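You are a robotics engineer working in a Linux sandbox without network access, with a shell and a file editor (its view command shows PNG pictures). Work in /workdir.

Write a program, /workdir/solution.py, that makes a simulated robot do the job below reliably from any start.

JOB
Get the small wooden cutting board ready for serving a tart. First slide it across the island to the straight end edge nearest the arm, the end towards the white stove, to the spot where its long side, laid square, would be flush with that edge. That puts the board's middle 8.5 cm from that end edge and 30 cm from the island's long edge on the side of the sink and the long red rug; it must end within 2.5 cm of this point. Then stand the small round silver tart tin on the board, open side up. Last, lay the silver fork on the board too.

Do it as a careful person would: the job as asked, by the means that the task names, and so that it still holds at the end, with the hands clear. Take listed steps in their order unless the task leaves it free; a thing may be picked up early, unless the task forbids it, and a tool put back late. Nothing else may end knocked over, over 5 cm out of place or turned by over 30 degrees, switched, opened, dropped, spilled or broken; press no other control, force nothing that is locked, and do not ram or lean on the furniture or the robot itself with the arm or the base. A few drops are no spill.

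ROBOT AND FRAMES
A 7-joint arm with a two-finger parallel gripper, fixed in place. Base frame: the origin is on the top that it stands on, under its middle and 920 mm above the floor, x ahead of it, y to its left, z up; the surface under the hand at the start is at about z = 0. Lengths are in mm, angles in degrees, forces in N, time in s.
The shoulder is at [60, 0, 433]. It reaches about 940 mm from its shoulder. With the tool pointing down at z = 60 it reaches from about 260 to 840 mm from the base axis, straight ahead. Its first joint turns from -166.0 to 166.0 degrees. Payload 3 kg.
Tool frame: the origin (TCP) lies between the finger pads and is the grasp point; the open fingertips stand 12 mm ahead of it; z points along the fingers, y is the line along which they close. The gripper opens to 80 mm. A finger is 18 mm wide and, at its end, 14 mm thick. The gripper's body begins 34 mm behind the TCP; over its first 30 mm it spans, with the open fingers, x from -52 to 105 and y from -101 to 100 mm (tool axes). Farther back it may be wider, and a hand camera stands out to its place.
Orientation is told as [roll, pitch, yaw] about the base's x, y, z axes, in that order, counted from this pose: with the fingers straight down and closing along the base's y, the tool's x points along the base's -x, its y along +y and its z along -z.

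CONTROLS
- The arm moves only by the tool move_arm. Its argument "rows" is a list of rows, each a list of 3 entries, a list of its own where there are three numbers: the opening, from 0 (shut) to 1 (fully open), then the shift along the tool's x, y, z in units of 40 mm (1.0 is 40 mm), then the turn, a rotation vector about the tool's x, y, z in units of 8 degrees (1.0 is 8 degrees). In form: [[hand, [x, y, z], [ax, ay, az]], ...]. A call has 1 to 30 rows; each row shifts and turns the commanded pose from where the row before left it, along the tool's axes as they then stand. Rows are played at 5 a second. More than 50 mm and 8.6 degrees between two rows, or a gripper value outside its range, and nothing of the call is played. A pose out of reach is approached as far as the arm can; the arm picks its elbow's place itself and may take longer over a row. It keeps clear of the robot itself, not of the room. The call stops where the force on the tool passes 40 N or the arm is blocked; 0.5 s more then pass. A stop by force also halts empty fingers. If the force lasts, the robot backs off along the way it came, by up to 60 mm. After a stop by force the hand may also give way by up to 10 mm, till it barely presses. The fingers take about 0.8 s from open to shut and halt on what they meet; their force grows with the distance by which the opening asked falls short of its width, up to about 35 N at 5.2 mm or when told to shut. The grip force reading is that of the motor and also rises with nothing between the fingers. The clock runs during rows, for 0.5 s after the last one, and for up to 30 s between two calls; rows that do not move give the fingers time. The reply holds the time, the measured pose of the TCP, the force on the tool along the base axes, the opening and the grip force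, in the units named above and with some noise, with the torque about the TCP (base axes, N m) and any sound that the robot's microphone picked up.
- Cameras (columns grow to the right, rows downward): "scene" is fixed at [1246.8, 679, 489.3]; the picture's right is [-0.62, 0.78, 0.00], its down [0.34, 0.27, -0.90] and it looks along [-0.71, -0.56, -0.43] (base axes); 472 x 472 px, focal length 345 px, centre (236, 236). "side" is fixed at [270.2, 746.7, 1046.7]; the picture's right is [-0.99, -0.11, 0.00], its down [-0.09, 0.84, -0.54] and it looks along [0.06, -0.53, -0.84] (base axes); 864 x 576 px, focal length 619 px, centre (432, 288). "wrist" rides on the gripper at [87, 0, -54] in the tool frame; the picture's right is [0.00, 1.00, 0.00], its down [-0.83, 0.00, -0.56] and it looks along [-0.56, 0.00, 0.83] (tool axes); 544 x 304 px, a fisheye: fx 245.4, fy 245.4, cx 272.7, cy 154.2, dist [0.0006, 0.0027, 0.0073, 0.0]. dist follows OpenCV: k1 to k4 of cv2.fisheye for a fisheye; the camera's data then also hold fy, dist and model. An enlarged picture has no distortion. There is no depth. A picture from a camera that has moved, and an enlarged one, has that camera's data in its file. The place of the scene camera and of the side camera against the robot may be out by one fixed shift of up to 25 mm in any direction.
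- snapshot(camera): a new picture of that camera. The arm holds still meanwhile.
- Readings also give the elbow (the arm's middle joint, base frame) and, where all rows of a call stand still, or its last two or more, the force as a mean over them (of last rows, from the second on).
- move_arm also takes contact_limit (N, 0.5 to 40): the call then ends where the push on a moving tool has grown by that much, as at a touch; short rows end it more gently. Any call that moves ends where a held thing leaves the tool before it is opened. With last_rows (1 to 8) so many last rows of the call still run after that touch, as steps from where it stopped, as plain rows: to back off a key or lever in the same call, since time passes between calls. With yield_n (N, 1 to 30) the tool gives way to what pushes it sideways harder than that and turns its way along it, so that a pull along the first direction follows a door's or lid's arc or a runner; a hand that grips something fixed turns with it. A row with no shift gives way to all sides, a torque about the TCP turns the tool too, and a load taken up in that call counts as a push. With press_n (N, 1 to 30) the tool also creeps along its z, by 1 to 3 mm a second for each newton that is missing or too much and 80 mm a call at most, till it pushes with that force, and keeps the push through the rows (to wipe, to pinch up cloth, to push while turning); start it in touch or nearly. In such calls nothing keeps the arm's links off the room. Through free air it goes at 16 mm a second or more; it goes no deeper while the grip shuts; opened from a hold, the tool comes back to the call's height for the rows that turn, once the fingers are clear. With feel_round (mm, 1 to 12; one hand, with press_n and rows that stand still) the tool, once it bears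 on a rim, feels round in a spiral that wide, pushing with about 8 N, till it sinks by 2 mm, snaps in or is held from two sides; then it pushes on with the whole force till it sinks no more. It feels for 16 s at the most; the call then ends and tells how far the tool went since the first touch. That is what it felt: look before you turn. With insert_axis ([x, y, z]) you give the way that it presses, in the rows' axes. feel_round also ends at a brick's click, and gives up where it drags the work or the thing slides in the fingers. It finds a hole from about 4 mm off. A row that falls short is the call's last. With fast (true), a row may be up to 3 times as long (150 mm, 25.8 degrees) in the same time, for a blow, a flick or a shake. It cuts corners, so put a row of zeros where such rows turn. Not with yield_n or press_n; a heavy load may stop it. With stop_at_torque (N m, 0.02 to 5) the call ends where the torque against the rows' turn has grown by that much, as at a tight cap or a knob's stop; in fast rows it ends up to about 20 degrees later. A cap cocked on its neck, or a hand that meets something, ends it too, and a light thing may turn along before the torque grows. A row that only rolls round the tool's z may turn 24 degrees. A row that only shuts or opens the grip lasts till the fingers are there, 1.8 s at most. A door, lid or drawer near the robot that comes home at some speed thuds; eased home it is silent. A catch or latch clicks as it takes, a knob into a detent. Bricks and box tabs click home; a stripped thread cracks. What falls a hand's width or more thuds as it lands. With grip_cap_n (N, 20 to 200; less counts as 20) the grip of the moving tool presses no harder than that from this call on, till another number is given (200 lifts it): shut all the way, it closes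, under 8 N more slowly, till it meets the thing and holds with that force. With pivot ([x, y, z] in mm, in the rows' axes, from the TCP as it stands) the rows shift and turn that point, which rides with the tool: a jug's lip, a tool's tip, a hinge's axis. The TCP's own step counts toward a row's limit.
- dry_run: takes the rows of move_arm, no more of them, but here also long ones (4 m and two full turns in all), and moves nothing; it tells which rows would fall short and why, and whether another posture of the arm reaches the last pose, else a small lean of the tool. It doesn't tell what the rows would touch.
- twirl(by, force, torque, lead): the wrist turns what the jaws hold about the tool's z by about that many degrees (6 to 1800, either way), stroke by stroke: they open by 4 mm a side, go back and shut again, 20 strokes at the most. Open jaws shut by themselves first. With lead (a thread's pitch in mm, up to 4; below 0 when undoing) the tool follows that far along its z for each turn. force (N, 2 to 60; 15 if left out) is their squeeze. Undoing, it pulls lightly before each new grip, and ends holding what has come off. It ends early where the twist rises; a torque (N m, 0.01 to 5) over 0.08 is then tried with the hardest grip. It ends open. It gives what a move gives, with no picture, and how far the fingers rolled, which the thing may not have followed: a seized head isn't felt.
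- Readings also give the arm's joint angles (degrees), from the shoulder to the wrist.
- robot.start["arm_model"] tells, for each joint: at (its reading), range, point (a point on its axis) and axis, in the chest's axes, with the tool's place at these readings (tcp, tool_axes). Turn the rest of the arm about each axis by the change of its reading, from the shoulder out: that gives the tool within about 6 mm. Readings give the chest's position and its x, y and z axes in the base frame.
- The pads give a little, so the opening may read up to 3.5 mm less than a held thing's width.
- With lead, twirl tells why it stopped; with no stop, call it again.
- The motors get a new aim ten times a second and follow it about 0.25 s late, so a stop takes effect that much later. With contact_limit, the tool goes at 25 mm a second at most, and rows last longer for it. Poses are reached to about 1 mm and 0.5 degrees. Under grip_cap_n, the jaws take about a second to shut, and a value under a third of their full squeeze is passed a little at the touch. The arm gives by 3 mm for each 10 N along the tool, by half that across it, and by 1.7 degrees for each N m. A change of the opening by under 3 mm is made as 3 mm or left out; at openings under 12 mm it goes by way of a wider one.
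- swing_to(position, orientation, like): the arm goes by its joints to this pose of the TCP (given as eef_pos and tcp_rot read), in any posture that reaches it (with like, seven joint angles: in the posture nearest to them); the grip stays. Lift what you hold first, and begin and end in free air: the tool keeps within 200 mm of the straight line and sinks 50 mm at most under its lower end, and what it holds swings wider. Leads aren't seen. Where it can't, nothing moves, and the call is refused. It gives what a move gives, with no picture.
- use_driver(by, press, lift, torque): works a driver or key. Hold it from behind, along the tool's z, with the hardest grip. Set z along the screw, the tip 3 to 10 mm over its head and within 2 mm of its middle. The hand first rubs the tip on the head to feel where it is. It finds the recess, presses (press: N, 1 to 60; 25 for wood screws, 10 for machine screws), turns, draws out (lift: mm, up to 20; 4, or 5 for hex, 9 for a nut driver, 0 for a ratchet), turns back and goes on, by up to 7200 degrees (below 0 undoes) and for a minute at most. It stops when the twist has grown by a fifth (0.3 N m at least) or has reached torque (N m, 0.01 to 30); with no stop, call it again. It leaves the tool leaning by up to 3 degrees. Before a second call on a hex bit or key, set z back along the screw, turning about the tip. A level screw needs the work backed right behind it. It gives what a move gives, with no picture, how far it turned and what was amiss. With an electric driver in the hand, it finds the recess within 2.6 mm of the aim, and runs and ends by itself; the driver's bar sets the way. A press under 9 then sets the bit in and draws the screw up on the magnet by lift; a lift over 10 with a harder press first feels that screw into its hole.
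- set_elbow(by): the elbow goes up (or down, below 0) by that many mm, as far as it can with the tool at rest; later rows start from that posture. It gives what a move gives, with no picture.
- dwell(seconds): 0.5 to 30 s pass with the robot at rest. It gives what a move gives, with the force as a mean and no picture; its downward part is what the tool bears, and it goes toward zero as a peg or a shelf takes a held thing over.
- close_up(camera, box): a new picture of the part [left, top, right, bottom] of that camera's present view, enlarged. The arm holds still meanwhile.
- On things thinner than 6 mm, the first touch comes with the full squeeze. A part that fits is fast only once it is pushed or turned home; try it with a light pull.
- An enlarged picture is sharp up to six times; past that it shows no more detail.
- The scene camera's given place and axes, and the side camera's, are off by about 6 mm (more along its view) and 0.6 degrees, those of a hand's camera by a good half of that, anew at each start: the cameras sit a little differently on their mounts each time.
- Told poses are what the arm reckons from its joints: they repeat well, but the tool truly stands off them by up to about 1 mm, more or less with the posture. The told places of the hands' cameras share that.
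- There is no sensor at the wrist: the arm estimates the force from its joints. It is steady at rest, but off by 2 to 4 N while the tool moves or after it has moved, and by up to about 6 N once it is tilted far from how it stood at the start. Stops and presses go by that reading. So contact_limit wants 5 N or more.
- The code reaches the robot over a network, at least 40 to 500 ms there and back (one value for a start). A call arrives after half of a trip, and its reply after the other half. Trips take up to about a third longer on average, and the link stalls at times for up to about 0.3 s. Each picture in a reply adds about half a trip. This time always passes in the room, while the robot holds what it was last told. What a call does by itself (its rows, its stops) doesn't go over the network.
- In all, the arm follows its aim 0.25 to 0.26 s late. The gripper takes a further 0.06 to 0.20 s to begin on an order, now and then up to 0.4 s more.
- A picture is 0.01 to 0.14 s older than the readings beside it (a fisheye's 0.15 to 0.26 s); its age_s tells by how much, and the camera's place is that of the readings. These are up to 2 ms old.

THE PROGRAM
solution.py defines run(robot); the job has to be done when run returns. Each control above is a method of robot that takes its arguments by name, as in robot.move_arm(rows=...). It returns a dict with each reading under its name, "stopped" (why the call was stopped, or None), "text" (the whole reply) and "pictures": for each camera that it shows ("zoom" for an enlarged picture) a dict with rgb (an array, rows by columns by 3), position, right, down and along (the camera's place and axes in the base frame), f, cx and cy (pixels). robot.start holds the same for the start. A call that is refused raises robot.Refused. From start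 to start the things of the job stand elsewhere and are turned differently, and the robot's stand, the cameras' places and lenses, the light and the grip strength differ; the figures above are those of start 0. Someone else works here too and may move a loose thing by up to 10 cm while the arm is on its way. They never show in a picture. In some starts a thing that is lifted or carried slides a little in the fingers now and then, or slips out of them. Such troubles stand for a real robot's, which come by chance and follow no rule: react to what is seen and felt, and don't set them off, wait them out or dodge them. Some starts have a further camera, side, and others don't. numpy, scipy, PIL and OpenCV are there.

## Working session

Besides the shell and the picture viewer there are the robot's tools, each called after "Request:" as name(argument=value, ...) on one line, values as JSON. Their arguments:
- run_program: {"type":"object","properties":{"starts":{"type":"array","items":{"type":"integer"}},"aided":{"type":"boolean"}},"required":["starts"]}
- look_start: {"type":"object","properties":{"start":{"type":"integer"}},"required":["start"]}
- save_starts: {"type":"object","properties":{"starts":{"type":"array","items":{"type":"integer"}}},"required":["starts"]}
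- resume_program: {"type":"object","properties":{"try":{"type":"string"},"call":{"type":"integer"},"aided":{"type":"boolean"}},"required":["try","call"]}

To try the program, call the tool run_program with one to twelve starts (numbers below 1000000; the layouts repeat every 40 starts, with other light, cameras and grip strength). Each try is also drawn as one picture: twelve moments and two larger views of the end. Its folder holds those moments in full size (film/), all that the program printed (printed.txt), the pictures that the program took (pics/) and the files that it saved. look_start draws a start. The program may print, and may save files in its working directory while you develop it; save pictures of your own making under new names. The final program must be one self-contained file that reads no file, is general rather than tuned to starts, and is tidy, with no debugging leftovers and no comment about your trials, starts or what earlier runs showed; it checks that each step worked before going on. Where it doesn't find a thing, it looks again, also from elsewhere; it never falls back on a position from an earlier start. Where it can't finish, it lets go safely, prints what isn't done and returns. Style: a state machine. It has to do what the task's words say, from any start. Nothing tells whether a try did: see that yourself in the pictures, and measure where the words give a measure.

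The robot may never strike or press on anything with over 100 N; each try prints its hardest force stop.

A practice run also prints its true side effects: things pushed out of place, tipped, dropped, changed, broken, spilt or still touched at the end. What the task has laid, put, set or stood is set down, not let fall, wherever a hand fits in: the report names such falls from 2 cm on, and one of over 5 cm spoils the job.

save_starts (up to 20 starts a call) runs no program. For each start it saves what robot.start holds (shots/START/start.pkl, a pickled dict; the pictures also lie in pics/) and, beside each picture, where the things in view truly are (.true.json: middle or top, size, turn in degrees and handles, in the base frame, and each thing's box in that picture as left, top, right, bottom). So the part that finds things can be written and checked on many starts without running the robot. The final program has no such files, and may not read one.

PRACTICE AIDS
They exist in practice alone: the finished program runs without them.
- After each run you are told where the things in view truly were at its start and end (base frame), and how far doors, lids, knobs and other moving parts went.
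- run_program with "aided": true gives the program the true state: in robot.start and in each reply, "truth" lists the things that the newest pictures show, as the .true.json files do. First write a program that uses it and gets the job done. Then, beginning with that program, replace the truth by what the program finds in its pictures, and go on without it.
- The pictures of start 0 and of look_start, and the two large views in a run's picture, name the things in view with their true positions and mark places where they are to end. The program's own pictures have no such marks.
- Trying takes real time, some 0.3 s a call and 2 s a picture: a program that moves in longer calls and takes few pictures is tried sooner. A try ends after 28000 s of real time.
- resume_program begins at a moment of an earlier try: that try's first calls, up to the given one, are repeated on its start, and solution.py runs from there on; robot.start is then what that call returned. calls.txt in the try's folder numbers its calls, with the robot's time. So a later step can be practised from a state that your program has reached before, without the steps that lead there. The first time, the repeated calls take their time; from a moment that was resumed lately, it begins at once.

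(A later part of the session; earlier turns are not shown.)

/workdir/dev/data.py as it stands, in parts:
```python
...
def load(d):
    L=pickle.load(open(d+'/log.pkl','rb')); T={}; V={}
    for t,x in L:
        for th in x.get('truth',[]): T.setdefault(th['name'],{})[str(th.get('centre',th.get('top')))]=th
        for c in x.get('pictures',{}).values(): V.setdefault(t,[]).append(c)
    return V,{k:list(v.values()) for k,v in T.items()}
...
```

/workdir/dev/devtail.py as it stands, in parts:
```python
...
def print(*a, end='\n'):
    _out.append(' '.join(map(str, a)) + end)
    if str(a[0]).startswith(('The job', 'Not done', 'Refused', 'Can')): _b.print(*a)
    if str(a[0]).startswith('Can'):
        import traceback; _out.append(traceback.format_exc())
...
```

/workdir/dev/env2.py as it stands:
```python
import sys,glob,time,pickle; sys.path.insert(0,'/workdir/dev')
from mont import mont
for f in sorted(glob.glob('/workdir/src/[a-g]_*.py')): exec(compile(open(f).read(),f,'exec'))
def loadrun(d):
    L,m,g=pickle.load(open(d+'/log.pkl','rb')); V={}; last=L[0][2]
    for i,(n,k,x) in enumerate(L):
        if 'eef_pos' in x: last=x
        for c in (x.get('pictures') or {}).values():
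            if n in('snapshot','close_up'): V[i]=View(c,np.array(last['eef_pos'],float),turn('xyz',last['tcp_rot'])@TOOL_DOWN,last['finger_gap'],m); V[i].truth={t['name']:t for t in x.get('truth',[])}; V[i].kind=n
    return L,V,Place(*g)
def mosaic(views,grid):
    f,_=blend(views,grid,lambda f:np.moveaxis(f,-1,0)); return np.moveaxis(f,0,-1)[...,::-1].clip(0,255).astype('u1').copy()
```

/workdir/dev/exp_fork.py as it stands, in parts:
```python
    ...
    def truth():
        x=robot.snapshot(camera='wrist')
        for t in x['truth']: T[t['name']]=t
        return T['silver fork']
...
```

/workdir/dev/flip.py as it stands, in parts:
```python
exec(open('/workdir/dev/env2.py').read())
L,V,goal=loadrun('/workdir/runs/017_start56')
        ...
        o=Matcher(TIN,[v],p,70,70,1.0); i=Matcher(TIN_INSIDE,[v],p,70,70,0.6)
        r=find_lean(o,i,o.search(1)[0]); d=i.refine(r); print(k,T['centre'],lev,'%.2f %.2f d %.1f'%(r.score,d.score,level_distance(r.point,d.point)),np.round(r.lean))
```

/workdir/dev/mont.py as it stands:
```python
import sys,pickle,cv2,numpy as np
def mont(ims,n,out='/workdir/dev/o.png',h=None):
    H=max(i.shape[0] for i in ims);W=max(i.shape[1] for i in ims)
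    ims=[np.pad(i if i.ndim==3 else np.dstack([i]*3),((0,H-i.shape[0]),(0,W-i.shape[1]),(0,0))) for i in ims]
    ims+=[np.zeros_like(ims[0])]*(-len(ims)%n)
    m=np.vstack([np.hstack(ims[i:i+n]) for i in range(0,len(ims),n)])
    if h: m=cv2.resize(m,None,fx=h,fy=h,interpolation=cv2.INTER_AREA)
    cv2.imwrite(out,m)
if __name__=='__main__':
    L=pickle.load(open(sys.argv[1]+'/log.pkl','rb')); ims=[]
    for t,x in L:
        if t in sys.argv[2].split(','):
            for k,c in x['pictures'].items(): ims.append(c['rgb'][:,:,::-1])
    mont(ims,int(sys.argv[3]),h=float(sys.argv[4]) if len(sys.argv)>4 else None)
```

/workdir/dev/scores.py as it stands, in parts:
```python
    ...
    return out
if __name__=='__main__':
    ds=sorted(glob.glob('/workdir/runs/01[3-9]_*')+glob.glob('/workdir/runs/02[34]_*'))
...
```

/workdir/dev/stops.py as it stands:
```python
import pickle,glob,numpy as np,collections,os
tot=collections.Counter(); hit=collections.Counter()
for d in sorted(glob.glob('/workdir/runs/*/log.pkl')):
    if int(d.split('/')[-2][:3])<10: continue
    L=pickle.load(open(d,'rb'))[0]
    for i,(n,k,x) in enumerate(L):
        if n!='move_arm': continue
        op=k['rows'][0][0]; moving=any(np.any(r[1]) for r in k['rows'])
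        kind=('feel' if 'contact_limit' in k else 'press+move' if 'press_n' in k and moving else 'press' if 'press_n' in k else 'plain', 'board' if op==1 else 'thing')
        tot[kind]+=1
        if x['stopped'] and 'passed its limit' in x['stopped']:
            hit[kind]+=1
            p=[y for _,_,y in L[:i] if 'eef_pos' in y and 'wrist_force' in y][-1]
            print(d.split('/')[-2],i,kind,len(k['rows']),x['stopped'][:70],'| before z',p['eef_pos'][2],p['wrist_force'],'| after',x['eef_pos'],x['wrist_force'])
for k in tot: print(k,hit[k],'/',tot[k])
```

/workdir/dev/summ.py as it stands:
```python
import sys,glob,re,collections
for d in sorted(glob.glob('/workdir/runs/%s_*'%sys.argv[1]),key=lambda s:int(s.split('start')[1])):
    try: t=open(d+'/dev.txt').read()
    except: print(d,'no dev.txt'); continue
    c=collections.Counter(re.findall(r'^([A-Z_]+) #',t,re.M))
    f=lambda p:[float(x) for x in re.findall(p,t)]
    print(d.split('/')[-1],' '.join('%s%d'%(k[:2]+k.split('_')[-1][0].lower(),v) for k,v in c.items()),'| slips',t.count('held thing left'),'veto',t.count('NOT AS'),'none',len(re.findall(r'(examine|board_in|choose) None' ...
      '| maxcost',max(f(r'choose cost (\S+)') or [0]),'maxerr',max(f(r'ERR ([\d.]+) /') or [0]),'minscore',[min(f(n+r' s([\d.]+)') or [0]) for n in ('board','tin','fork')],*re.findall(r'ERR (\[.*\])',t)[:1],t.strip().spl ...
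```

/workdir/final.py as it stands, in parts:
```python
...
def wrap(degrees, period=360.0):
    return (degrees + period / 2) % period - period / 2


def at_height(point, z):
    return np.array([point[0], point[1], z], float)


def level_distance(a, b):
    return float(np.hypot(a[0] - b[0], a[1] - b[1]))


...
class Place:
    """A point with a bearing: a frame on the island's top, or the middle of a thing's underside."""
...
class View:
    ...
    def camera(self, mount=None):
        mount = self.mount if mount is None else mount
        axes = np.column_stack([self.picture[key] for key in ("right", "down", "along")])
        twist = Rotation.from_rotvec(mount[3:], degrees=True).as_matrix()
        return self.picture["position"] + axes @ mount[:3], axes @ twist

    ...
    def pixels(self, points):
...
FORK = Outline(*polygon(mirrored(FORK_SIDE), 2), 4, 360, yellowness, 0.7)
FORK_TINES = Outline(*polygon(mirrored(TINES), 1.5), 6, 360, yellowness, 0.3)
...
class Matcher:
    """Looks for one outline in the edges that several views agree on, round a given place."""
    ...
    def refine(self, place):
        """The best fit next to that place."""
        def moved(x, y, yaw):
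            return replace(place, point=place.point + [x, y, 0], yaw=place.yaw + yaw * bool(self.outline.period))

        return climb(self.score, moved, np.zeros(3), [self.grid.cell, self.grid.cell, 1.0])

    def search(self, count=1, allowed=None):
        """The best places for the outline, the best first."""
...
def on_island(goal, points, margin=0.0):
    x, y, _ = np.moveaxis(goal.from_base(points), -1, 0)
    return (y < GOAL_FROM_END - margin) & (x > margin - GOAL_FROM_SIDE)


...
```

Request:
run_program(starts=[70,150,190,230,60,61,62,63,64,65,66,67], aided=true)

```text
start 70: the program ran to its end; ended at 306 s after 195 calls; force stops 1, the hardest at 40 N; side effects: none; picture: runs/025_start70/film.png
truly, at the start (base frame, mm): bread board middle [182.0, 390.0, 11.0], turned -45.0 degrees; island end top [389.0, 92.0, 0.0], turned -45.0 degrees; tart tin middle [835.0, -36.0, 12.0], turned 117.0 degrees; silver fork middle [887.0, -135.0, 5.0], turned 42.0 degrees; dish cloth middle [469.0, 170.0, 1.0], its own corners [[304.0, 161.0, 1.0], [472.0, 8.0, 1.0], [627.0, 177.0, 1.0], [459.0, 330.0, 1.0]], 100% lying open; wooden spoon middle [672.0, 64.0, 4.0], turned 40.0 degrees; walnut middle [591.0, -119.0, 13.0], turned -58.0 degrees; walnut middle [789.0, 65.0, 13.0], turned -52.0 degrees; walnut middle [867.0, 115.0, 13.0], turned -46.0 degrees
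truly, at the end (base frame, mm): bread board middle [469.0, 567.0, 11.0], turned -46.0 degrees; island end top [389.0, 92.0, 0.0], turned -45.0 degrees; tart tin middle [450.0, 610.0, 34.0], turned -173.0 degrees; silver fork middle [889.0, -144.0, 5.0], turned 37.0 degrees; silver soup spoon middle [707.0, -212.0, 4.0], turned -40.0 degrees; walnut middle [789.0, 65.0, 13.0], turned -52.0 degrees; walnut middle [591.0, -119.0, 13.0], turned -58.0 degrees; walnut middle [867.0, 115.0, 13.0], turned -46.0 degrees; wooden spoon middle [672.0, 64.0, 4.0], turned 40.0 degrees; cake plate middle [539.0, -313.0, 17.0], turned -45.0 degrees; cake plate middle [539.0, -312.0, 10.0], turned -45.0 degrees
truly, parts that move: second island drawer slides from 0 (shut) to 390 (open) mm: 0 at the start, 0 to 0 on the way, 0 at the end
Not done: lay the fork on the board.

start 150: the program ran to its end; ended at 193 s after 110 calls; force stops 0; side effects: none; picture: runs/025_start150/film.png
truly, at the start (base frame, mm): bread board middle [182.0, 390.0, 11.0], turned -45.0 degrees; island end top [389.0, 92.0, 0.0], turned -45.0 degrees; tart tin middle [835.0, -36.0, 12.0], turned 117.0 degrees; silver fork middle [887.0, -135.0, 5.0], turned 42.0 degrees; dish cloth middle [469.0, 170.0, 1.0], its own corners [[304.0, 161.0, 1.0], [472.0, 8.0, 1.0], [627.0, 177.0, 1.0], [459.0, 330.0, 1.0]], 100% lying open; top island drawer middle [160.0, 406.0, -174.0], slid to 0.0 (shut 0.0, open 390.0)
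truly, at the end (base frame, mm): bread board middle [468.0, 569.0, 11.0], turned -45.0 degrees; island end top [389.0, 92.0, 0.0], turned -45.0 degrees; tart tin middle [448.0, 612.0, 34.0], turned -168.0 degrees; silver fork middle [430.0, 532.0, 27.0], turned 135.0 degrees; dish cloth middle [469.0, 170.0, 1.0], its own corners [[304.0, 161.0, 1.0], [472.0, 8.0, 1.0], [627.0, 177.0, 1.0], [459.0, 330.0, 1.0]], 100% lying open
truly, parts that move: top island drawer slides from 0 (shut) to 390 (open) mm: 0 at the start, 0 to 0 on the way, 0 at the end; second island drawer slides from 0 (shut) to 390 (open) mm: 0 at the start, 0 to 0 on the way, 0 at the end
The job is done.

start 190: the program ran to its end; ended at 175 s after 95 calls; force stops 0; side effects: none; picture: runs/025_start190/film.png
truly, at the start (base frame, mm): bread board middle [182.0, 390.0, 11.0], turned -45.0 degrees; island end top [389.0, 92.0, 0.0], turned -45.0 degrees; tart tin middle [835.0, -36.0, 12.0], turned 117.0 degrees; silver fork middle [887.0, -135.0, 5.0], turned 42.0 degrees; walnut middle [591.0, -119.0, 13.0], turned -58.0 degrees; wooden spoon middle [672.0, 64.0, 4.0], turned 40.0 degrees; dish cloth middle [469.0, 170.0, 1.0], its own corners [[304.0, 161.0, 1.0], [472.0, 8.0, 1.0], [627.0, 177.0, 1.0], [459.0, 330.0, 1.0]], 100% lying open; walnut middle [789.0, 65.0, 13.0], turned -52.0 degrees; silver soup spoon middle [707.0, -212.0, 4.0], turned -40.0 degrees; cake plate middle [539.0, -313.0, 17.0], turned -45.0 degrees; cake plate middle [539.0, -312.0, 10.0], turned -45.0 degrees; walnut middle [867.0, 115.0, 13.0], turned -46.0 degrees; knob middle [184.0, -240.0, 275.0], turned -45.0 degrees; kitchen roll middle [184.0, -240.0, 125.0], turned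 -45.0 degrees
truly, at the end (base frame, mm): bread board middle [467.0, 571.0, 11.0], turned -45.0 degrees; island end top [389.0, 92.0, 0.0], turned -45.0 degrees; tart tin middle [449.0, 609.0, 34.0], turned -172.0 degrees; silver fork middle [431.0, 533.0, 27.0], turned 136.0 degrees; dish cloth middle [469.0, 170.0, 1.0], its own corners [[304.0, 161.0, 1.0], [472.0, 8.0, 1.0], [627.0, 177.0, 1.0], [459.0, 330.0, 1.0]], 100% lying open
truly, parts that move: top island drawer slides from 0 (shut) to 390 (open) mm: 0 at the start, 0 to 0 on the way, 0 at the end; second island drawer slides from 0 (shut) to 390 (open) mm: 0 at the start, 0 to 0 on the way, 0 at the end
The job is done.

start 230: the program ran to its end; ended at 166 s after 95 calls; force stops 0; side effects: none; picture: runs/025_start230/film.png
truly, at the start (base frame, mm): bread board middle [182.0, 390.0, 11.0], turned -45.0 degrees; island end top [389.0, 92.0, 0.0], turned -45.0 degrees; tart tin middle [835.0, -36.0, 12.0], turned 117.0 degrees; silver fork middle [887.0, -135.0, 5.0], turned 42.0 degrees; dish cloth middle [469.0, 170.0, 1.0], its own corners [[304.0, 161.0, 1.0], [472.0, 8.0, 1.0], [627.0, 177.0, 1.0], [459.0, 330.0, 1.0]], 100% lying open; top island drawer middle [160.0, 406.0, -174.0], slid to 0.0 (shut 0.0, open 390.0); wooden spoon middle [672.0, 64.0, 4.0], turned 40.0 degrees
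truly, at the end (base frame, mm): bread board middle [469.0, 570.0, 11.0], turned -45.0 degrees; island end top [389.0, 92.0, 0.0], turned -45.0 degrees; tart tin middle [450.0, 607.0, 34.0], turned -178.0 degrees; silver fork middle [436.0, 529.0, 27.0], turned 135.0 degrees; dish cloth middle [469.0, 170.0, 1.0], its own corners [[304.0, 161.0, 1.0], [472.0, 8.0, 1.0], [627.0, 177.0, 1.0], [459.0, 330.0, 1.0]], 100% lying open
truly, parts that move: top island drawer slides from 0 (shut) to 390 (open) mm: 0 at the start, 0 to 0 on the way, 0 at the end; second island drawer slides from 0 (shut) to 390 (open) mm: 0 at the start, 0 to 0 on the way, 0 at the end
The job is done.

start 60: the program ran to its end; ended at 175 s after 92 calls; force stops 0; side effects: none; picture: runs/025_start60/film.png
truly, at the start (base frame, mm): bread board middle [85.0, 483.0, 11.0], turned -45.0 degrees; island end top [283.0, 57.0, 0.0], turned -45.0 degrees; tart tin middle [912.0, 46.0, 12.0], turned -4.0 degrees; silver fork middle [786.0, -70.0, 5.0], turned -94.0 degrees; dish cloth middle [363.0, 135.0, 1.0], its own corners [[198.0, 125.0, 1.0], [365.0, -27.0, 1.0], [521.0, 142.0, 1.0], [353.0, 294.0, 1.0]], 100% lying open
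truly, at the end (base frame, mm): bread board middle [360.0, 536.0, 11.0], turned -45.0 degrees; island end top [283.0, 57.0, 0.0], turned -45.0 degrees; tart tin middle [343.0, 578.0, 34.0], turned 53.0 degrees; silver fork middle [317.0, 491.0, 27.0], turned -45.0 degrees; dish cloth middle [363.0, 135.0, 1.0], its own corners [[198.0, 125.0, 1.0], [365.0, -27.0, 1.0], [521.0, 142.0, 1.0], [353.0, 294.0, 1.0]], 100% lying open
The job is done.

start 61: the program ran to its end; ended at 300 s after 179 calls; force stops 0; side effects: none; picture: runs/025_start61/film.png
truly, at the start (base frame, mm): bread board middle [66.0, 318.0, 11.0], turned -45.0 degrees; island end top [318.0, 163.0, 0.0], turned -45.0 degrees; tart tin middle [920.0, 80.0, 12.0], turned 68.0 degrees; silver fork middle [672.0, -92.0, 5.0], turned -49.0 degrees; knob middle [113.0, -170.0, 275.0], turned -45.0 degrees; kitchen roll middle [113.0, -178.0, 125.0], turned -45.0 degrees
truly, at the end (base frame, mm): bread board middle [399.0, 638.0, 11.0], turned -47.0 degrees; island end top [318.0, 163.0, 0.0], turned -45.0 degrees; tart tin middle [383.0, 679.0, 34.0], turned 130.0 degrees; silver fork middle [363.0, 600.0, 27.0], turned 135.0 degrees; dish cloth middle [399.0, 241.0, 1.0], its own corners [[233.0, 231.0, 1.0], [401.0, 79.0, 1.0], [556.0, 248.0, 1.0], [388.0, 400.0, 1.0]], 100% lying open
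The job is done.

start 62: the program ran to its end; ended at 168 s after 92 calls; force stops 0; side effects: none; picture: runs/025_start62/film.png
truly, at the start (base frame, mm): bread board middle [127.0, 424.0, 11.0], turned -45.0 degrees; island end top [354.0, 127.0, 0.0], turned -45.0 degrees; tart tin middle [822.0, -13.0, 12.0], turned 108.0 degrees; silver fork middle [725.0, -104.0, 5.0], turned 128.0 degrees; walnut middle [556.0, -84.0, 13.0], turned -58.0 degrees; wooden spoon middle [636.0, 99.0, 4.0], turned 40.0 degrees; silver soup spoon middle [672.0, -177.0, 4.0], turned -40.0 degrees; cake plate middle [504.0, -277.0, 17.0], turned -45.0 degrees; cake plate middle [504.0, -277.0, 10.0], turned -45.0 degrees; walnut middle [754.0, 101.0, 13.0], turned -52.0 degrees; dish cloth middle [434.0, 206.0, 1.0], its own corners [[268.0, 196.0, 1.0], [436.0, 44.0, 1.0], [591.0, 212.0, 1.0], [423.0, 365.0, 1.0]], 100% lying open; walnut middle [831.0, 151.0, 13.0], turned -46.0 degrees; knob middle [149.0, -205.0, 275.0], turned -45.0 degrees; kitchen roll middle [149.0, -205.0, 125.0], turned -45.0 degrees
truly, at the end (base frame, mm): bread board middle [436.0, 608.0, 11.0], turned -45.0 degrees; island end top [354.0, 127.0, 0.0], turned -45.0 degrees; tart tin middle [415.0, 651.0, 34.0], turned 173.0 degrees; silver fork middle [411.0, 562.0, 27.0], turned -44.0 degrees; dish cloth middle [434.0, 206.0, 1.0], its own corners [[268.0, 196.0, 1.0], [436.0, 44.0, 1.0], [591.0, 212.0, 1.0], [423.0, 365.0, 1.0]], 100% lying open
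truly, parts that move: top island drawer slides from 0 (shut) to 390 (open) mm: 0 at the start, 0 to 0 on the way, 0 at the end; second island drawer slides from 0 (shut) to 390 (open) mm: 0 at the start, 0 to 0 on the way, 0 at the end; bowl drawer slides from 0 (shut) to 390 (open) mm: 0 at the start, 0 to 0 on the way, 0 at the end
The job is done.

start 63: the program ran to its end; ended at 230 s after 129 calls; force stops 0; side effects: none; picture: runs/025_start63/film.png
truly, at the start (base frame, mm): bread board middle [203.0, 636.0, 11.0], turned -45.0 degrees; island end top [283.0, 127.0, 0.0], turned -45.0 degrees; tart tin middle [906.0, 70.0, 12.0], turned -158.0 degrees; silver fork middle [792.0, -15.0, 5.0], turned 130.0 degrees; dish cloth middle [363.0, 206.0, 1.0], its own corners [[198.0, 196.0, 1.0], [365.0, 44.0, 1.0], [521.0, 212.0, 1.0], [353.0, 365.0, 1.0]], 100% lying open; top island drawer middle [54.0, 441.0, -174.0], slid to 0.0 (shut 0.0, open 390.0)
truly, at the end (base frame, mm): bread board middle [362.0, 605.0, 11.0], turned -45.0 degrees; island end top [283.0, 127.0, 0.0], turned -45.0 degrees; tart tin middle [345.0, 646.0, 34.0], turned -97.0 degrees; silver fork middle [313.0, 565.0, 27.0], turned -44.0 degrees; dish cloth middle [363.0, 206.0, 1.0], its own corners [[198.0, 196.0, 1.0], [365.0, 44.0, 1.0], [521.0, 212.0, 1.0], [353.0, 365.0, 1.0]], 100% lying open
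truly, parts that move: top island drawer slides from 0 (shut) to 390 (open) mm: 0 at the start, 0 to 0 on the way, 0 at the end
The job is done.

start 64: the program ran to its end; ended at 273 s after 143 calls; force stops 1, the hardest at 60 N; side effects: none; picture: runs/025_start64/film.png
truly, at the start (base frame, mm): bread board middle [156.0, 574.0, 11.0], turned -45.0 degrees; island end top [212.0, 57.0, 0.0], turned -45.0 degrees; tart tin middle [848.0, 15.0, 12.0], turned 110.0 degrees; silver fork middle [607.0, -217.0, 5.0], turned 144.0 degrees; wooden spoon middle [495.0, 28.0, 4.0], turned 40.0 degrees; walnut middle [612.0, 30.0, 13.0], turned -52.0 degrees; dish cloth middle [293.0, 135.0, 1.0], its own corners [[127.0, 125.0, 1.0], [295.0, -27.0, 1.0], [450.0, 142.0, 1.0], [282.0, 294.0, 1.0]], 100% lying open; walnut middle [690.0, 80.0, 13.0], turned -46.0 degrees
truly, at the end (base frame, mm): bread board middle [290.0, 537.0, 11.0], turned -42.0 degrees; island end top [212.0, 57.0, 0.0], turned -45.0 degrees; tart tin middle [263.0, 581.0, 34.0], turned 168.0 degrees; silver fork middle [239.0, 498.0, 27.0], turned -42.0 degrees; dish cloth middle [293.0, 135.0, 1.0], its own corners [[127.0, 125.0, 1.0], [295.0, -27.0, 1.0], [450.0, 142.0, 1.0], [282.0, 294.0, 1.0]], 100% lying open
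The job is done.

start 65: the program ran to its end; ended at 228 s after 118 calls; force stops 0; side effects: none; picture: runs/025_start65/film.png
truly, at the start (base frame, mm): bread board middle [145.0, 423.0, 11.0], turned -45.0 degrees; island end top [318.0, 92.0, 0.0], turned -45.0 degrees; tart tin middle [868.0, 56.0, 12.0], turned -161.0 degrees; silver fork middle [672.0, -162.0, 5.0], turned -49.0 degrees; wooden spoon middle [601.0, 64.0, 4.0], turned 40.0 degrees; walnut middle [521.0, -119.0, 13.0], turned -58.0 degrees; walnut middle [718.0, 65.0, 13.0], turned -52.0 degrees; dish cloth middle [399.0, 170.0, 1.0], its own corners [[233.0, 161.0, 1.0], [401.0, 8.0, 1.0], [556.0, 177.0, 1.0], [388.0, 330.0, 1.0]], 100% lying open; walnut middle [796.0, 115.0, 13.0], turned -46.0 degrees; silver soup spoon middle [636.0, -212.0, 4.0], turned -40.0 degrees; cake plate middle [469.0, -313.0, 17.0], turned -45.0 degrees; cake plate middle [469.0, -312.0, 10.0], turned -45.0 degrees
truly, at the end (base frame, mm): bread board middle [397.0, 568.0, 11.0], turned -45.0 degrees; island end top [318.0, 92.0, 0.0], turned -45.0 degrees; tart tin middle [378.0, 609.0, 34.0], turned -93.0 degrees; silver fork middle [364.0, 530.0, 27.0], turned 135.0 degrees; dish cloth middle [399.0, 170.0, 1.0], its own corners [[233.0, 161.0, 1.0], [401.0, 8.0, 1.0], [556.0, 177.0, 1.0], [388.0, 330.0, 1.0]], 100% lying open
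truly, parts that move: second island drawer slides from 0 (shut) to 390 (open) mm: 0 at the start, 0 to 0 on the way, 0 at the end
The job is done.

start 66: the program ran to its end; ended at 251 s after 135 calls; force stops 0; side effects: none; picture: runs/025_start66/film.png
truly, at the start (base frame, mm): bread board middle [143.0, 559.0, 11.0], turned -45.0 degrees; island end top [354.0, 127.0, 0.0], turned -45.0 degrees; tart tin middle [922.0, 23.0, 12.0], turned -75.0 degrees; silver fork middle [707.0, -127.0, 5.0], turned -49.0 degrees; dish cloth middle [434.0, 205.0, 1.0], its own corners [[268.0, 196.0, 1.0], [436.0, 43.0, 1.0], [592.0, 212.0, 1.0], [424.0, 365.0, 1.0]], 100% lying open; top island drawer middle [125.0, 441.0, -174.0], slid to 0.0 (shut 0.0, open 390.0)
truly, at the end (base frame, mm): bread board middle [436.0, 608.0, 11.0], turned -45.0 degrees; island end top [354.0, 127.0, 0.0], turned -45.0 degrees; tart tin middle [414.0, 650.0, 34.0], turned -45.0 degrees; silver fork middle [402.0, 567.0, 27.0], turned 135.0 degrees; dish cloth middle [434.0, 205.0, 1.0], its own corners [[268.0, 196.0, 1.0], [436.0, 43.0, 1.0], [592.0, 212.0, 1.0], [424.0, 365.0, 1.0]], 100% lying open
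truly, parts that move: top island drawer slides from 0 (shut) to 390 (open) mm: 0 at the start, 0 to 0 on the way, 0 at the end; second island drawer slides from 0 (shut) to 390 (open) mm: 0 at the start, 0 to 0 on the way, 0 at the end
The job is done.

start 67: the program ran to its end; ended at 163 s after 86 calls; force stops 0; side effects: none; picture: runs/025_start67/film.png
truly, at the start (base frame, mm): bread board middle [111.0, 490.0, 11.0], turned -45.0 degrees; island end top [283.0, 127.0, 0.0], turned -45.0 degrees; tart tin middle [793.0, 57.0, 12.0], turned 131.0 degrees; silver fork middle [658.0, -99.0, 5.0], turned 136.0 degrees; dish cloth middle [363.0, 205.0, 1.0], its own corners [[198.0, 196.0, 1.0], [365.0, 43.0, 1.0], [521.0, 212.0, 1.0], [353.0, 365.0, 1.0]], 100% lying open; wooden spoon middle [566.0, 99.0, 4.0], turned 40.0 degrees; walnut middle [683.0, 101.0, 13.0], turned -52.0 degrees; walnut middle [485.0, -84.0, 13.0], turned -58.0 degrees; walnut middle [761.0, 150.0, 13.0], turned -46.0 degrees
truly, at the end (base frame, mm): bread board middle [364.0, 605.0, 11.0], turned -45.0 degrees; island end top [283.0, 127.0, 0.0], turned -45.0 degrees; tart tin middle [346.0, 649.0, 34.0], turned -175.0 degrees; silver fork middle [314.0, 566.0, 27.0], turned -44.0 degrees; dish cloth middle [363.0, 205.0, 1.0], its own corners [[198.0, 196.0, 1.0], [365.0, 43.0, 1.0], [521.0, 212.0, 1.0], [353.0, 365.0, 1.0]], 100% lying open
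truly, parts that move: second island drawer slides from 0 (shut) to 390 (open) mm: 0 at the start, 0 to 0 on the way, 0 at the end
The job is done.
```

```bash
cd /workdir && python dev/summ.py 025 | cut -c1-230; echo "=== 70"; sed -n '/examine silver fork/,$p' runs/025_start70/dev.txt | grep -v -E "^(   via)" | cut -c1-170 | head -70; echo "=== stops"; python dev/stops.py | grep -E "^02[35]|^\(" | cut -c1-280
```

```text
025_start60 SUs1 FIb5 SLb2 FIt5 PIu2 CAc2 SEd2 | slips 0 veto 1 none 0 dry 0 movefail 0 otherstops 0 | maxcost 2.0 maxerr 2.8 minscore [0.56, 0.77, 0.79] [0.1 0.5 0. ] The job is done. end t=173 calls 92
025_start61 SUs1 FIb10 SLb2 FIt14 PIu7 CAc7 SEd2 | slips 5 veto 0 none 0 dry 0 movefail 0 otherstops 0 | maxcost 10.2 maxerr 3.7 minscore [0.64, 0.83, 0.75] [1.9 2.3 0. ] The job is done. end t=298 calls 179
025_start62 SUs1 FIb4 SLb1 FIt6 PIu3 CAc2 SEd2 | slips 0 veto 1 none 0 dry 0 movefail 0 otherstops 0 | maxcost 3.5 maxerr 2.4 minscore [0.77, 0.85, 0.83] [-3.   2.2  0. ] The job is done. end t=167 calls 92
025_start63 SUs1 FIb7 SLb1 FIt8 PIu5 CAc5 SEd2 | slips 3 veto 0 none 0 dry 0 movefail 0 otherstops 0 | maxcost 2.6 maxerr 1.9 minscore [0.77, 0.86, 0.72] [0.5 1.  0. ] The job is done. end t=228 calls 129
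025_start64 SUs1 FIb8 SLb3 FIt9 PIu5 CAc4 SEd2 | slips 2 veto 1 none 0 dry 0 movefail 0 otherstops 1 | maxcost 2.1 maxerr 2.8 minscore [0.7, 0.9, 0.7] [0.2 0.8 0. ] The job is done. end t=271 calls 143
025_start65 SUs1 FIb7 SLb3 FIt7 PIu3 CAc3 SEd2 | slips 1 veto 1 none 0 dry 0 movefail 0 otherstops 0 | maxcost 1.8 maxerr 3.7 minscore [0.71, 0.84, 0.69] [-1.2  3.1  0. ] The job is done. end t=226 calls 118
025_start66 SUs1 FIb7 SLb1 FIt10 PIu5 CAc5 SEd2 | slips 3 veto 0 none 0 dry 0 movefail 0 otherstops 0 | maxcost 8.7 maxerr 4.8 minscore [0.78, 0.84, 0.71] [0.5 2.1 0. ] The job is done. end t=250 calls 135
025_start67 SUs1 FIb4 SLb1 FIt5 PIu2 CAc2 SEd2 | slips 0 veto 0 none 0 dry 0 movefail 0 otherstops 0 | maxcost 2.4 maxerr 3.1 minscore [0.71, 0.79, 0.85] [-1.1  0.1  0. ] The job is done. end t=161 calls 86
025_start70 SUs1 FIb5 SLb3 FIt5 PIu3 CAc1 SEd1 GIu1 | slips 0 veto 2 none 13 dry 0 movefail 0 otherstops 1 | maxcost 51.7 maxerr 2.9 minscore [0.78, 0.84, 0.39] [0.7 0.7 0. ] Not done: lay the fork on the board. end t=306 calls 19
025_start150 SUs1 FIb6 SLb2 FIt6 PIu3 CAc3 SEd2 | slips 1 veto 0 none 0 dry 0 movefail 0 otherstops 0 | maxcost 50.6 maxerr 2.9 minscore [0.78, 0.88, 0.69] [-0.7  1.   0. ] The job is done. end t=191 calls 110
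025_start190 SUs1 FIb5 SLb2 FIt5 PIu2 CAc2 SEd2 | slips 0 veto 0 none 0 dry 0 movefail 0 otherstops 0 | maxcost 51.4 maxerr 4.0 minscore [0.78, 0.88, 0.65] [-0.7  1.2  0. ] The job is done. end t=173 calls 95
025_start230 SUs1 FIb5 SLb2 FIt5 PIu2 CAc2 SEd2 | slips 0 veto 0 none 0 dry 0 movefail 0 otherstops 0 | maxcost 50.3 maxerr 3.4 minscore [0.76, 0.88, 0.6] [0.8 0.5 0. ] The job is done. end t=165 calls 95
=== 70
   examine silver fork s0.39 at [791, -204, 0] yaw 87 ERR 2.1 / 0.2 (tilt 0) 0
PICK_UP #80 t=139
   choose cost 51.7 (best 51.7) att [ 12. -27.  24.] strain 0.0 gripcost 40.2
   NOT AS EXPECTED; go on False
FIND_THING #83 t=144
   examine silver fork s0.39 at [791, -203, 0] yaw 87 ERR 1.9 / 0.1 (tilt 0) 0
PICK_UP #86 t=147
   choose cost 48.6 (best 48.6) att [ 10. -23.  24.] strain 1.2 gripcost 37.5
   NOT AS EXPECTED; go on True
   feel 0.2 q [-18, 83, 10, 54, 6, 22, -36]
   grip 0 gap 0.0 force 30.2
   grip 30 gap 29.9 force 0.1
FIND_THING #94 t=163
   examine None 35
   examine None 0
   examine None 0
   examine None 0
   examine None 20
   examine None 35
   examine None 35
   examine None 35
   examine None 35
   examine None -35
   examine None -35
   examine None -35
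   examine None -35
GIVE_UP #194 t=302
Not done: lay the fork on the board.
end t=306 calls 195
=== stops
023_start110 43 ('press+move', 'board') 6 stopped in row 2: the force on the tool passed its limit at 40 N (the  | before z 34.2 [-2.7, -1.2, 12.7] | after [381.5, 507.7, 34.0] [-1.4, 0.9, 2.5]
025_start64 31 ('press+move', 'board') 2 stopped in row 2: the force on the tool passed its limit at 60 N (the  | before z 34.3 [0.0, 0.0, 10.0] | after [258.5, 526.8, 34.8] [1.0, -0.9, -0.3]
025_start70 31 ('press+move', 'board') 3 stopped in row 2: the force on the tool passed its limit at 40 N (the  | before z 34.1 [-3.2, -4.0, 12.1] | after [426.0, 530.5, 34.0] [-0.8, -0.9, 0.1]
('plain', 'board') 0 / 2851
('feel', 'board') 1 / 164
('press', 'board') 2 / 146
('press+move', 'board') 5 / 146
('plain', 'thing') 0 / 1653
('feel', 'thing') 2 / 497
```

```bash
cd /workdir && cat > dev/stops2.py <<'E'
import pickle,glob,numpy as np
rec=[]
for d in sorted(glob.glob('/workdir/runs/*/log.pkl')):
    if int(d.split('/')[-2][:3])<12: continue
    L=pickle.load(open(d,'rb'))[0]
    for i,(n,k,x) in enumerate(L):
        if n=='move_arm' and 'press_n' in k and any(np.any(r[1]) for r in k['rows']) and 'press_n' in L[i-1][1]:
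            p=L[i-1][2]; r=k['rows'][0]; hit=bool(x['stopped'] and 'passed its limit' in x['stopped'])
            rec.append((hit,d.split('/')[-2],i,len(k['rows']),np.array(r[1])*40,np.array(r[2])*8,p['joint angles'],p['wrist_force'],p['torque'],p['finger_gap'],x['t']-p['t'],p['tcp_rot'],x['text'].split('\n')[-1][:0]))
f=lambda r:'%s #%d n%d step %s rot %s q %s F %s T %s gap %s dt %.1f rot %s'%(r[1],r[2],r[3],r[4].round(1),r[5].round(1),np.round(r[6]).astype(int),r[7],r[8],r[9],r[10],r[11])
print('STOPPED'); [print(' ',f(r)) for r in rec if r[0]]
print('others',len(rec)); [print(' ',f(r)) for r in [r for r in rec if not r[0]][-14:]]
q6=np.array([r[6][5] for r in rec]); h=np.array([r[0] for r in rec]); n=np.array([r[3] for r in rec]); rot=np.array([abs(r[5][2]) for r in rec])
for name,v,b in (('q6',q6,[-30,0,10,20,30,60]),('rows',n,[0,2,4,8,16,40]),('rot',rot,[0,.1,.5,1,2,9])):
    print(name,[(b[i],int(h[(v>=b[i])&(v<b[i+1])].sum()),int(((v>=b[i])&(v<b[i+1])).sum())) for i in range(len(b)-1)])
E
python dev/stops2.py | cut -c1-250
```

```text
STOPPED
  017_start56 #33 n6 step [-12.8  -1.1   0. ] rot [-0.   0.  -0.1] q [  8  39   0 141 -12   0  21] F [-0.8, 2.6, 8.5] T [-0.53, 0.23, -0.17] gap 79.7 dt 0.9 rot [0.0, -0.1, -0.7]
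  022_start38 #33 n7 step [-13.7   0.8   0. ] rot [ 0.   0.  -1.5] q [ 23  45  -2 122   7  13  25] F [-1.6, 3.1, 9.6] T [-0.68, 0.13, -0.24] gap 80.0 dt 1.0 rot [0.0, 0.0, -10.4]
  023_start110 #43 n6 step [-14.2  -1.4   0. ] rot [-0.   0.  -1.3] q [ 48  51   8 108 -17  22  32] F [-2.7, -1.2, 12.7] T [-0.03, -0.37, -0.15] gap 79.8 dt 1.2 rot [0.0, -0.1, 37.4]
  025_start64 #31 n2 step [-1.9 -9.5  0. ] rot [0.  0.  2.1] q [ 57  48  10 116 -24  18  37] F [0.0, 0.0, 10.0] T [-0.2, -0.15, 0.0] gap 79.7 dt 1.1 rot [0.0, 0.0, 49.2]
  025_start70 #31 n3 step [-11.8  -1.2   0. ] rot [ 0.   0.  -0.3] q [ 43  56  12  97 -22  29  25] F [-3.2, -4.0, 12.1] T [-0.11, -0.1, -0.05] gap 79.9 dt 0.9 rot [0.0, 0.0, 44.1]
others 144
  025_start230 #33 n2 step [-11.3  -1.    0. ] rot [ 0.  0. -0.] q [ 47  57   8  94 -13  30  18] F [-4.3, -1.0, 9.4] T [-0.55, -0.37, -0.16] gap 79.6 dt 1.1 rot [0.0, 0.0, 44.9]
  025_start60 #30 n23 step [-13.   -7.3   0. ] rot [-0.  -0.  -0.1] q [ 91  40   1 139 -22   2  71] F [1.2, -1.5, 11.0] T [0.02, -0.06, 0.02] gap 79.9 dt 5.3 rot [-0.1, 0.0, 42.8]
  025_start61 #22 n27 step [-14.5  -0.1   0. ] rot [ 0.  0. -0.] q [ 90  38  -1 147  -6  -5  51] F [-0.5, -3.0, 12.1] T [0.01, 0.09, -0.1] gap 79.5 dt 6.0 rot [0.0, 0.0, 44.6]
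  025_start61 #32 n6 step [-13.7  -0.9  -0. ] rot [ 0.  -0.  -0.5] q [ 60  54   5 101 -10  25  30] F [-1.1, -4.9, 10.3] T [0.45, 0.33, -0.1] gap 79.5 dt 1.8 rot [0.0, 0.1, 41.7]
  025_start62 #23 n24 step [-14.5  -3.7   0. ] rot [0. 0. 0.] q [ 81  38  -1 144 -16  -3  51] F [-2.6, -3.2, 12.5] T [0.04, 0.07, -0.02] gap 79.5 dt 5.4 rot [0.0, 0.0, 45.2]
  025_start63 #24 n11 step [ -8.3 -12.4   0. ] rot [0. 0. 0.] q [ 76  54   2 101  -4  25  36] F [-1.6, -0.4, 11.5] T [-0.26, 0.08, 0.06] gap 79.6 dt 2.8 rot [0.0, -0.2, 45.1]
  025_start64 #21 n10 step [ -6.9 -12.5   0. ] rot [0. 0. 0.] q [ 71  48   8 116 -21  18  52] F [-3.2, -3.7, 13.9] T [-0.14, -0.19, -0.05] gap 80.0 dt 2.7 rot [0.0, 0.0, 45.0]
  025_start64 #40 n2 step [ -1.6 -10.3   0. ] rot [0.  0.  2.1] q [ 56  48  10 115 -25  18  38] F [-1.0, -0.1, 8.6] T [-0.21, -0.26, 0.05] gap 79.7 dt 1.2 rot [0.0, -0.1, 49.2]
  025_start65 #29 n19 step [-14.2  -1.4   0. ] rot [0. 0. 0.] q [ 73  38   0 147  -2  -5  30] F [-1.0, 1.1, 10.2] T [-0.47, -0.05, -0.23] gap 79.5 dt 4.6 rot [0.1, -0.1, 45.2]
  025_start65 #39 n2 step [-11.7   0.2   0. ] rot [0. 0. 0.] q [ 58  52   3 104  -5  24  19] F [-1.2, -4.9, 12.9] T [0.22, 0.6, -0.04] gap 79.7 dt 1.2 rot [0.0, 0.0, 45.2]
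  025_start66 #23 n20 step [-12.   -8.7   0. ] rot [-0.  0. -0.] q [ 78  46   4 120 -11  14  46] F [0.1, -7.9, 11.9] T [0.35, 0.22, -0.15] gap 80.1 dt 4.6 rot [0.0, -0.1, 44.9]
  025_start67 #23 n19 step [-13.7  -5.2   0. ] rot [0. 0. 0.] q [ 82  41   2 134 -15   5  53] F [-1.6, -0.4, 11.3] T [-0.23, -0.1, 0.0] gap 79.9 dt 4.5 rot [0.0, -0.2, 45.3]
  025_start70 #21 n22 step [-13.9  -3.5   0. ] rot [0. 0. 0.] q [ 69  39  -2 144 -31  -3  53] F [-1.0, -4.9, 13.0] T [0.16, -0.1, -0.1] gap 79.9 dt 5.0 rot [0.0, 0.0, 45.2]
  025_start70 #40 n3 step [-11.5  -1.4   0. ] rot [-0.   0.1 -0.2] q [ 43  57  12  97 -21  29  24] F [-2.2, -2.5, 12.9] T [-0.24, -0.3, -0.29] gap 79.9 dt 1.2 rot [0.0, -0.2, 44.4]
q6 [(-30, 1, 31), (0, 0, 28), (10, 2, 26), (20, 2, 43), (30, 0, 16)]
rows [(0, 0, 20), (2, 2, 19), (4, 3, 37), (8, 0, 18), (16, 0, 50)]
rot [(0, 0, 88), (0.1, 2, 17), (0.5, 0, 5), (1, 2, 11), (2, 1, 23)]
```

```bash
cd /workdir && cat > dev/fork70.py <<'E'
exec(open('/workdir/dev/env2.py').read())
L,V,goal=loadrun('/workdir/runs/025_start70')
ims=[]
for k,v in V.items():
    T=v.truth.get('silver fork')
    if not T or k<90: continue
    p=Place(at_height(T['centre'],0),T['yaw']); px=np.array(v.pixels(p.point)); sh=np.array(v.picture['rgb'].shape[1::-1])
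    if np.abs(px/sh-0.5).max()>0.25: continue
    o=Matcher(FORK,[v],p,115,115,1.0 if v.kind=='close_up' else 1.5).refine(p); i=Matcher(FORK_TINES,[v],p,115,115,0.6).refine(o)
    print(k,v.kind,'%.2f %.2f d %.1f'%(o.score,i.score,level_distance(o.point,i.point)),v.camera()[0].round())
    im=v.picture['rgb'][...,::-1]; s=380/im.shape[0]; im=cv2.resize(im,None,fx=s,fy=s); cv2.putText(im,'%d %.2f'%(k,o.score),(5,20),0,0.6,(255,255,255),1)
    if v.kind=='close_up': ims.append(np.pad(im[:,:400],((0,0),(0,400-min(400,im.shape[1])),(0,0))))
ims=ims[:6]; ims+=[ims[0]*0]*(-len(ims)%3)
cv2.imwrite('/workdir/dev/f70.png',np.vstack([np.hstack(ims[i:i+3]) for i in range(0,len(ims),3)]))
E
python dev/fork70.py
```

```text
96 snapshot 0.42 0.20 d 2.9 [ 759. -153.  282.]
98 close_up 0.29 0.45 d 3.7 [ 759. -153.  282.]
105 snapshot 0.56 0.09 d 3.8 [649.  56. 422.]
107 snapshot 0.43 0.12 d 5.7 [ 633. -148.  421.]
111 snapshot 0.07 0.00 d 0.0 [567.  60. 283.]
116 snapshot 0.17 0.00 d 0.0 [ 629. -181.  280.]
121 snapshot 0.38 0.17 d 4.1 [ 756. -116.  281.]
126 snapshot 0.42 0.17 d 3.3 [ 754. -135.  282.]
128 close_up 0.34 0.38 d 5.5 [ 754. -135.  282.]
136 snapshot 0.22 0.06 d 2.6 [519.  45. 422.]
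147 snapshot 0.44 0.19 d 2.1 [ 759. -163.  282.]
149 close_up 0.28 0.42 d 3.3 [ 759. -163.  282.]
158 snapshot 0.42 0.20 d 3.2 [ 760. -154.  281.]
160 close_up 0.28 0.43 d 2.9 [ 760. -154.  281.]
168 snapshot 0.60 0.16 d 6.1 [699.  61. 422.]
170 snapshot 0.45 0.10 d 3.0 [ 681. -161.  422.]
186 snapshot 0.43 0.19 d 3.5 [771. -75. 281.]
188 close_up 0.35 0.41 d 5.6 [771. -75. 281.]
191 snapshot 0.45 0.21 d 2.8 [780. -68. 282.]
193 close_up 0.35 0.40 d 5.8 [780. -68. 282.]
```

View /workdir/dev/f70.png

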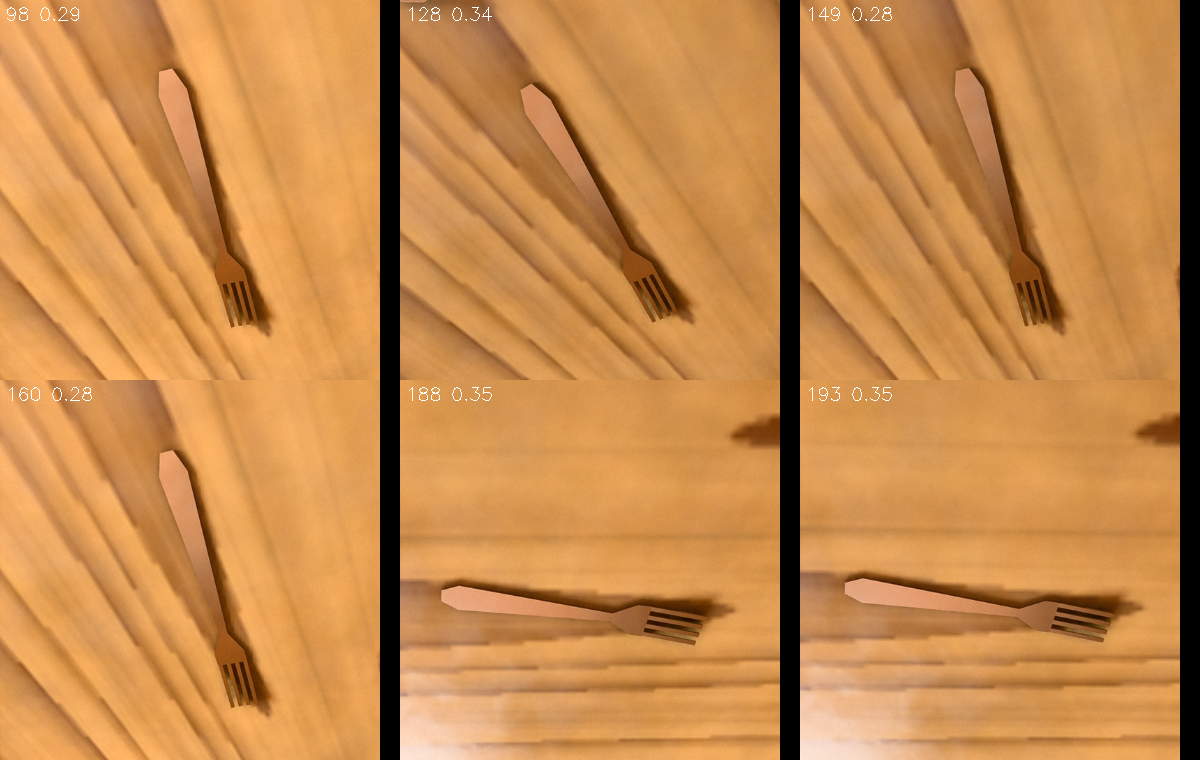

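```bash
cd /workdir && cat > dev/tones.py <<'E'
exec(open('/workdir/dev/env2.py').read())
from multiprocessing import Pool
cv2.setNumThreads(1)
def share(flat): return 170*(flat[...,1]-flat[...,2])/(flat[...,1]+20)
def logs(flat): return 110*np.log((flat[...,1]+20)/(flat[...,2]+20))
VAR={'now':(yellowness,0.7),'y.4':(yellowness,0.4),'s.7':(share,0.7),'s.5':(share,0.5),'s.3':(share,0.3),'l.5':(logs,0.5)}
def one(d):
    try: L,V,goal=loadrun(d)
    except Exception: return []
    out=[]; ks=sorted(V); n=collections.Counter()
    for k,nxt in zip(ks,ks[1:]+[None]):
        v=V[k]; f=v.truth.get('silver fork')
        if not f or f['centre'][2]>30: continue
        p=Place(at_height(f['centre'],22.*(f['centre'][2]>24)),f['yaw']); cam=v.camera()[0]
        px=np.array(v.pixels(p.point)); sh=np.array(v.picture['rgb'].shape[1::-1])
        if np.abs(px/sh-0.5).max()>(0.3 if cam[2]>150 else 0.45) or (cam[2]<150 and level_distance(v.tool_point,p.point)>70): continue
        kind='zoom' if v.kind=='close_up' else 'hover' if cam[2]<150 else 'look' if cam[2]<300 else 'sweep' if abs(cam[2]-420)<10 else None
        n[kind]+=1
        if kind is None or (n[kind]>2 and 'start70' not in d): continue
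        for name,(tone,sh_) in VAR.items():
            O=replace(FORK,tone=tone,tone_share=sh_)
            if kind in('zoom','hover'):
                r=Matcher(O,[v],p,115,115,1.0 if kind=='zoom' else 1.2).refine(p); out.append((d[14:],k,kind,name,r.score,level_distance(r.point,p.point),0))
            else:
                M=Matcher(O,[v],Place(p.point,goal.yaw),*((210,210,1.5) if kind=='look' else (300,300,2.5)))
                if kind=='look' and name not in('now','s.5','s.3'): continue
                c=M.search(4,lambda q:on_island(goal,q)); ok=[level_distance(x.point,p.point)<14 and abs(wrap(x.yaw-p.yaw))<10 for x in c]
                r=c[ok.index(True)] if any(ok) else None
                out.append((d[14:],k,kind,name,r.score if r else 0,level_distance(r.point,p.point) if r else 0,max([x.score for x,o in zip(c,ok) if not o] or [0])))
    return out
import collections
if __name__=='__main__':
    ds=sorted(glob.glob('/workdir/runs/019_*')+glob.glob('/workdir/runs/02[345]_*')+glob.glob('/workdir/runs/013_*'))
    with Pool() as P: R=sum(P.map(one,ds,1),[])
    pickle.dump(R,open('/workdir/dev/tones.pkl','wb'))
    for kind in('sweep','look','zoom','hover'):
        for name in VAR:
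            r=[x for x in R if x[2]==kind and x[3]==name]
            if not r: continue
            s,e,f=(np.array([x[i] for x in r]) for i in(4,5,6))
            print(kind,name,len(r),'missed',(s==0).sum(),'score min/5/50',np.percentile(s[s>0],[0,5,50]).round(2),'err 50/95/max',np.percentile(e,[50,95,100]).round(1),'false 50/max',np.percentile(f,[50,100]).round(2),'beaten',(f>s).sum())
E
timeout 3000 python dev/tones.py
```

```text
sweep now 92 missed 3 score min/5/50 [0.47 0.51 0.69] err 50/95/max [1.6 4.2 7.1] false 50/max [0.52 0.62] beaten 11
sweep y.4 92 missed 4 score min/5/50 [0.39 0.43 0.65] err 50/95/max [1.6 3.  5.9] false 50/max [0.45 0.54] beaten 11
sweep s.7 92 missed 12 score min/5/50 [0.37 0.55 0.73] err 50/95/max [1.5 3.  4.4] false 50/max [0.55 0.63] beaten 18
sweep s.5 92 missed 12 score min/5/50 [0.35 0.49 0.7 ] err 50/95/max [1.5 2.7 4.3] false 50/max [0.5  0.58] beaten 18
sweep s.3 92 missed 11 score min/5/50 [0.33 0.43 0.65] err 50/95/max [1.6 2.6 4.2] false 50/max [0.44 0.53] beaten 18
sweep l.5 92 missed 12 score min/5/50 [0.35 0.49 0.69] err 50/95/max [1.5 2.7 4.3] false 50/max [0.49 0.58] beaten 18
look now 114 missed 5 score min/5/50 [0.42 0.54 0.73] err 50/95/max [1.4 3.3 4.5] false 50/max [0.45 0.61] beaten 9
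look s.5 114 missed 3 score min/5/50 [0.33 0.39 0.74] err 50/95/max [1.4 3.5 4. ] false 50/max [0.34 0.61] beaten 4
look s.3 114 missed 3 score min/5/50 [0.37 0.42 0.72] err 50/95/max [1.5 3.6 4.2] false 50/max [0.31 0.58] beaten 3
zoom now 108 missed 0 score min/5/50 [0.28 0.36 0.77] err 50/95/max [2.2 4.  7.8] false 50/max [0. 0.] beaten 0
zoom y.4 108 missed 0 score min/5/50 [0.35 0.38 0.78] err 50/95/max [2.2 3.9 5. ] false 50/max [0. 0.] beaten 0
zoom s.7 108 missed 0 score min/5/50 [0.31 0.47 0.83] err 50/95/max [2.2 4.  5. ] false 50/max [0. 0.] beaten 0
zoom s.5 108 missed 0 score min/5/50 [0.31 0.49 0.82] err 50/95/max [2.2 3.9 5. ] false 50/max [0. 0.] beaten 0
zoom s.3 108 missed 0 score min/5/50 [0.31 0.52 0.81] err 50/95/max [2.2 3.8 5.1] false 50/max [0. 0.] beaten 0
zoom l.5 108 missed 0 score min/5/50 [0.31 0.48 0.81] err 50/95/max [2.2 3.9 5. ] false 50/max [0. 0.] beaten 0
hover now 55 missed 0 score min/5/50 [0.2  0.27 0.57] err 50/95/max [2.5 4.9 6.3] false 50/max [0. 0.] beaten 0
hover y.4 55 missed 0 score min/5/50 [0.2  0.25 0.56] err 50/95/max [2.3 4.8 6.8] false 50/max [0. 0.] beaten 0
hover s.7 55 missed 0 score min/5/50 [0.08 0.08 0.5 ] err 50/95/max [2.1 3.8 8. ] false 50/max [0. 0.] beaten 0
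hover s.5 55 missed 0 score min/5/50 [0.11 0.12 0.51] err 50/95/max [2.2 3.7 5.3] false 50/max [0. 0.] beaten 0
hover s.3 55 missed 0 score min/5/50 [0.16 0.16 0.53] err 50/95/max [2.3 3.7 5.3] false 50/max [0. 0.] beaten 0
hover l.5 55 missed 0 score min/5/50 [0.12 0.13 0.5 ] err 50/95/max [2.2 3.7 5.1] false 50/max [0. 0.] beaten 0
```

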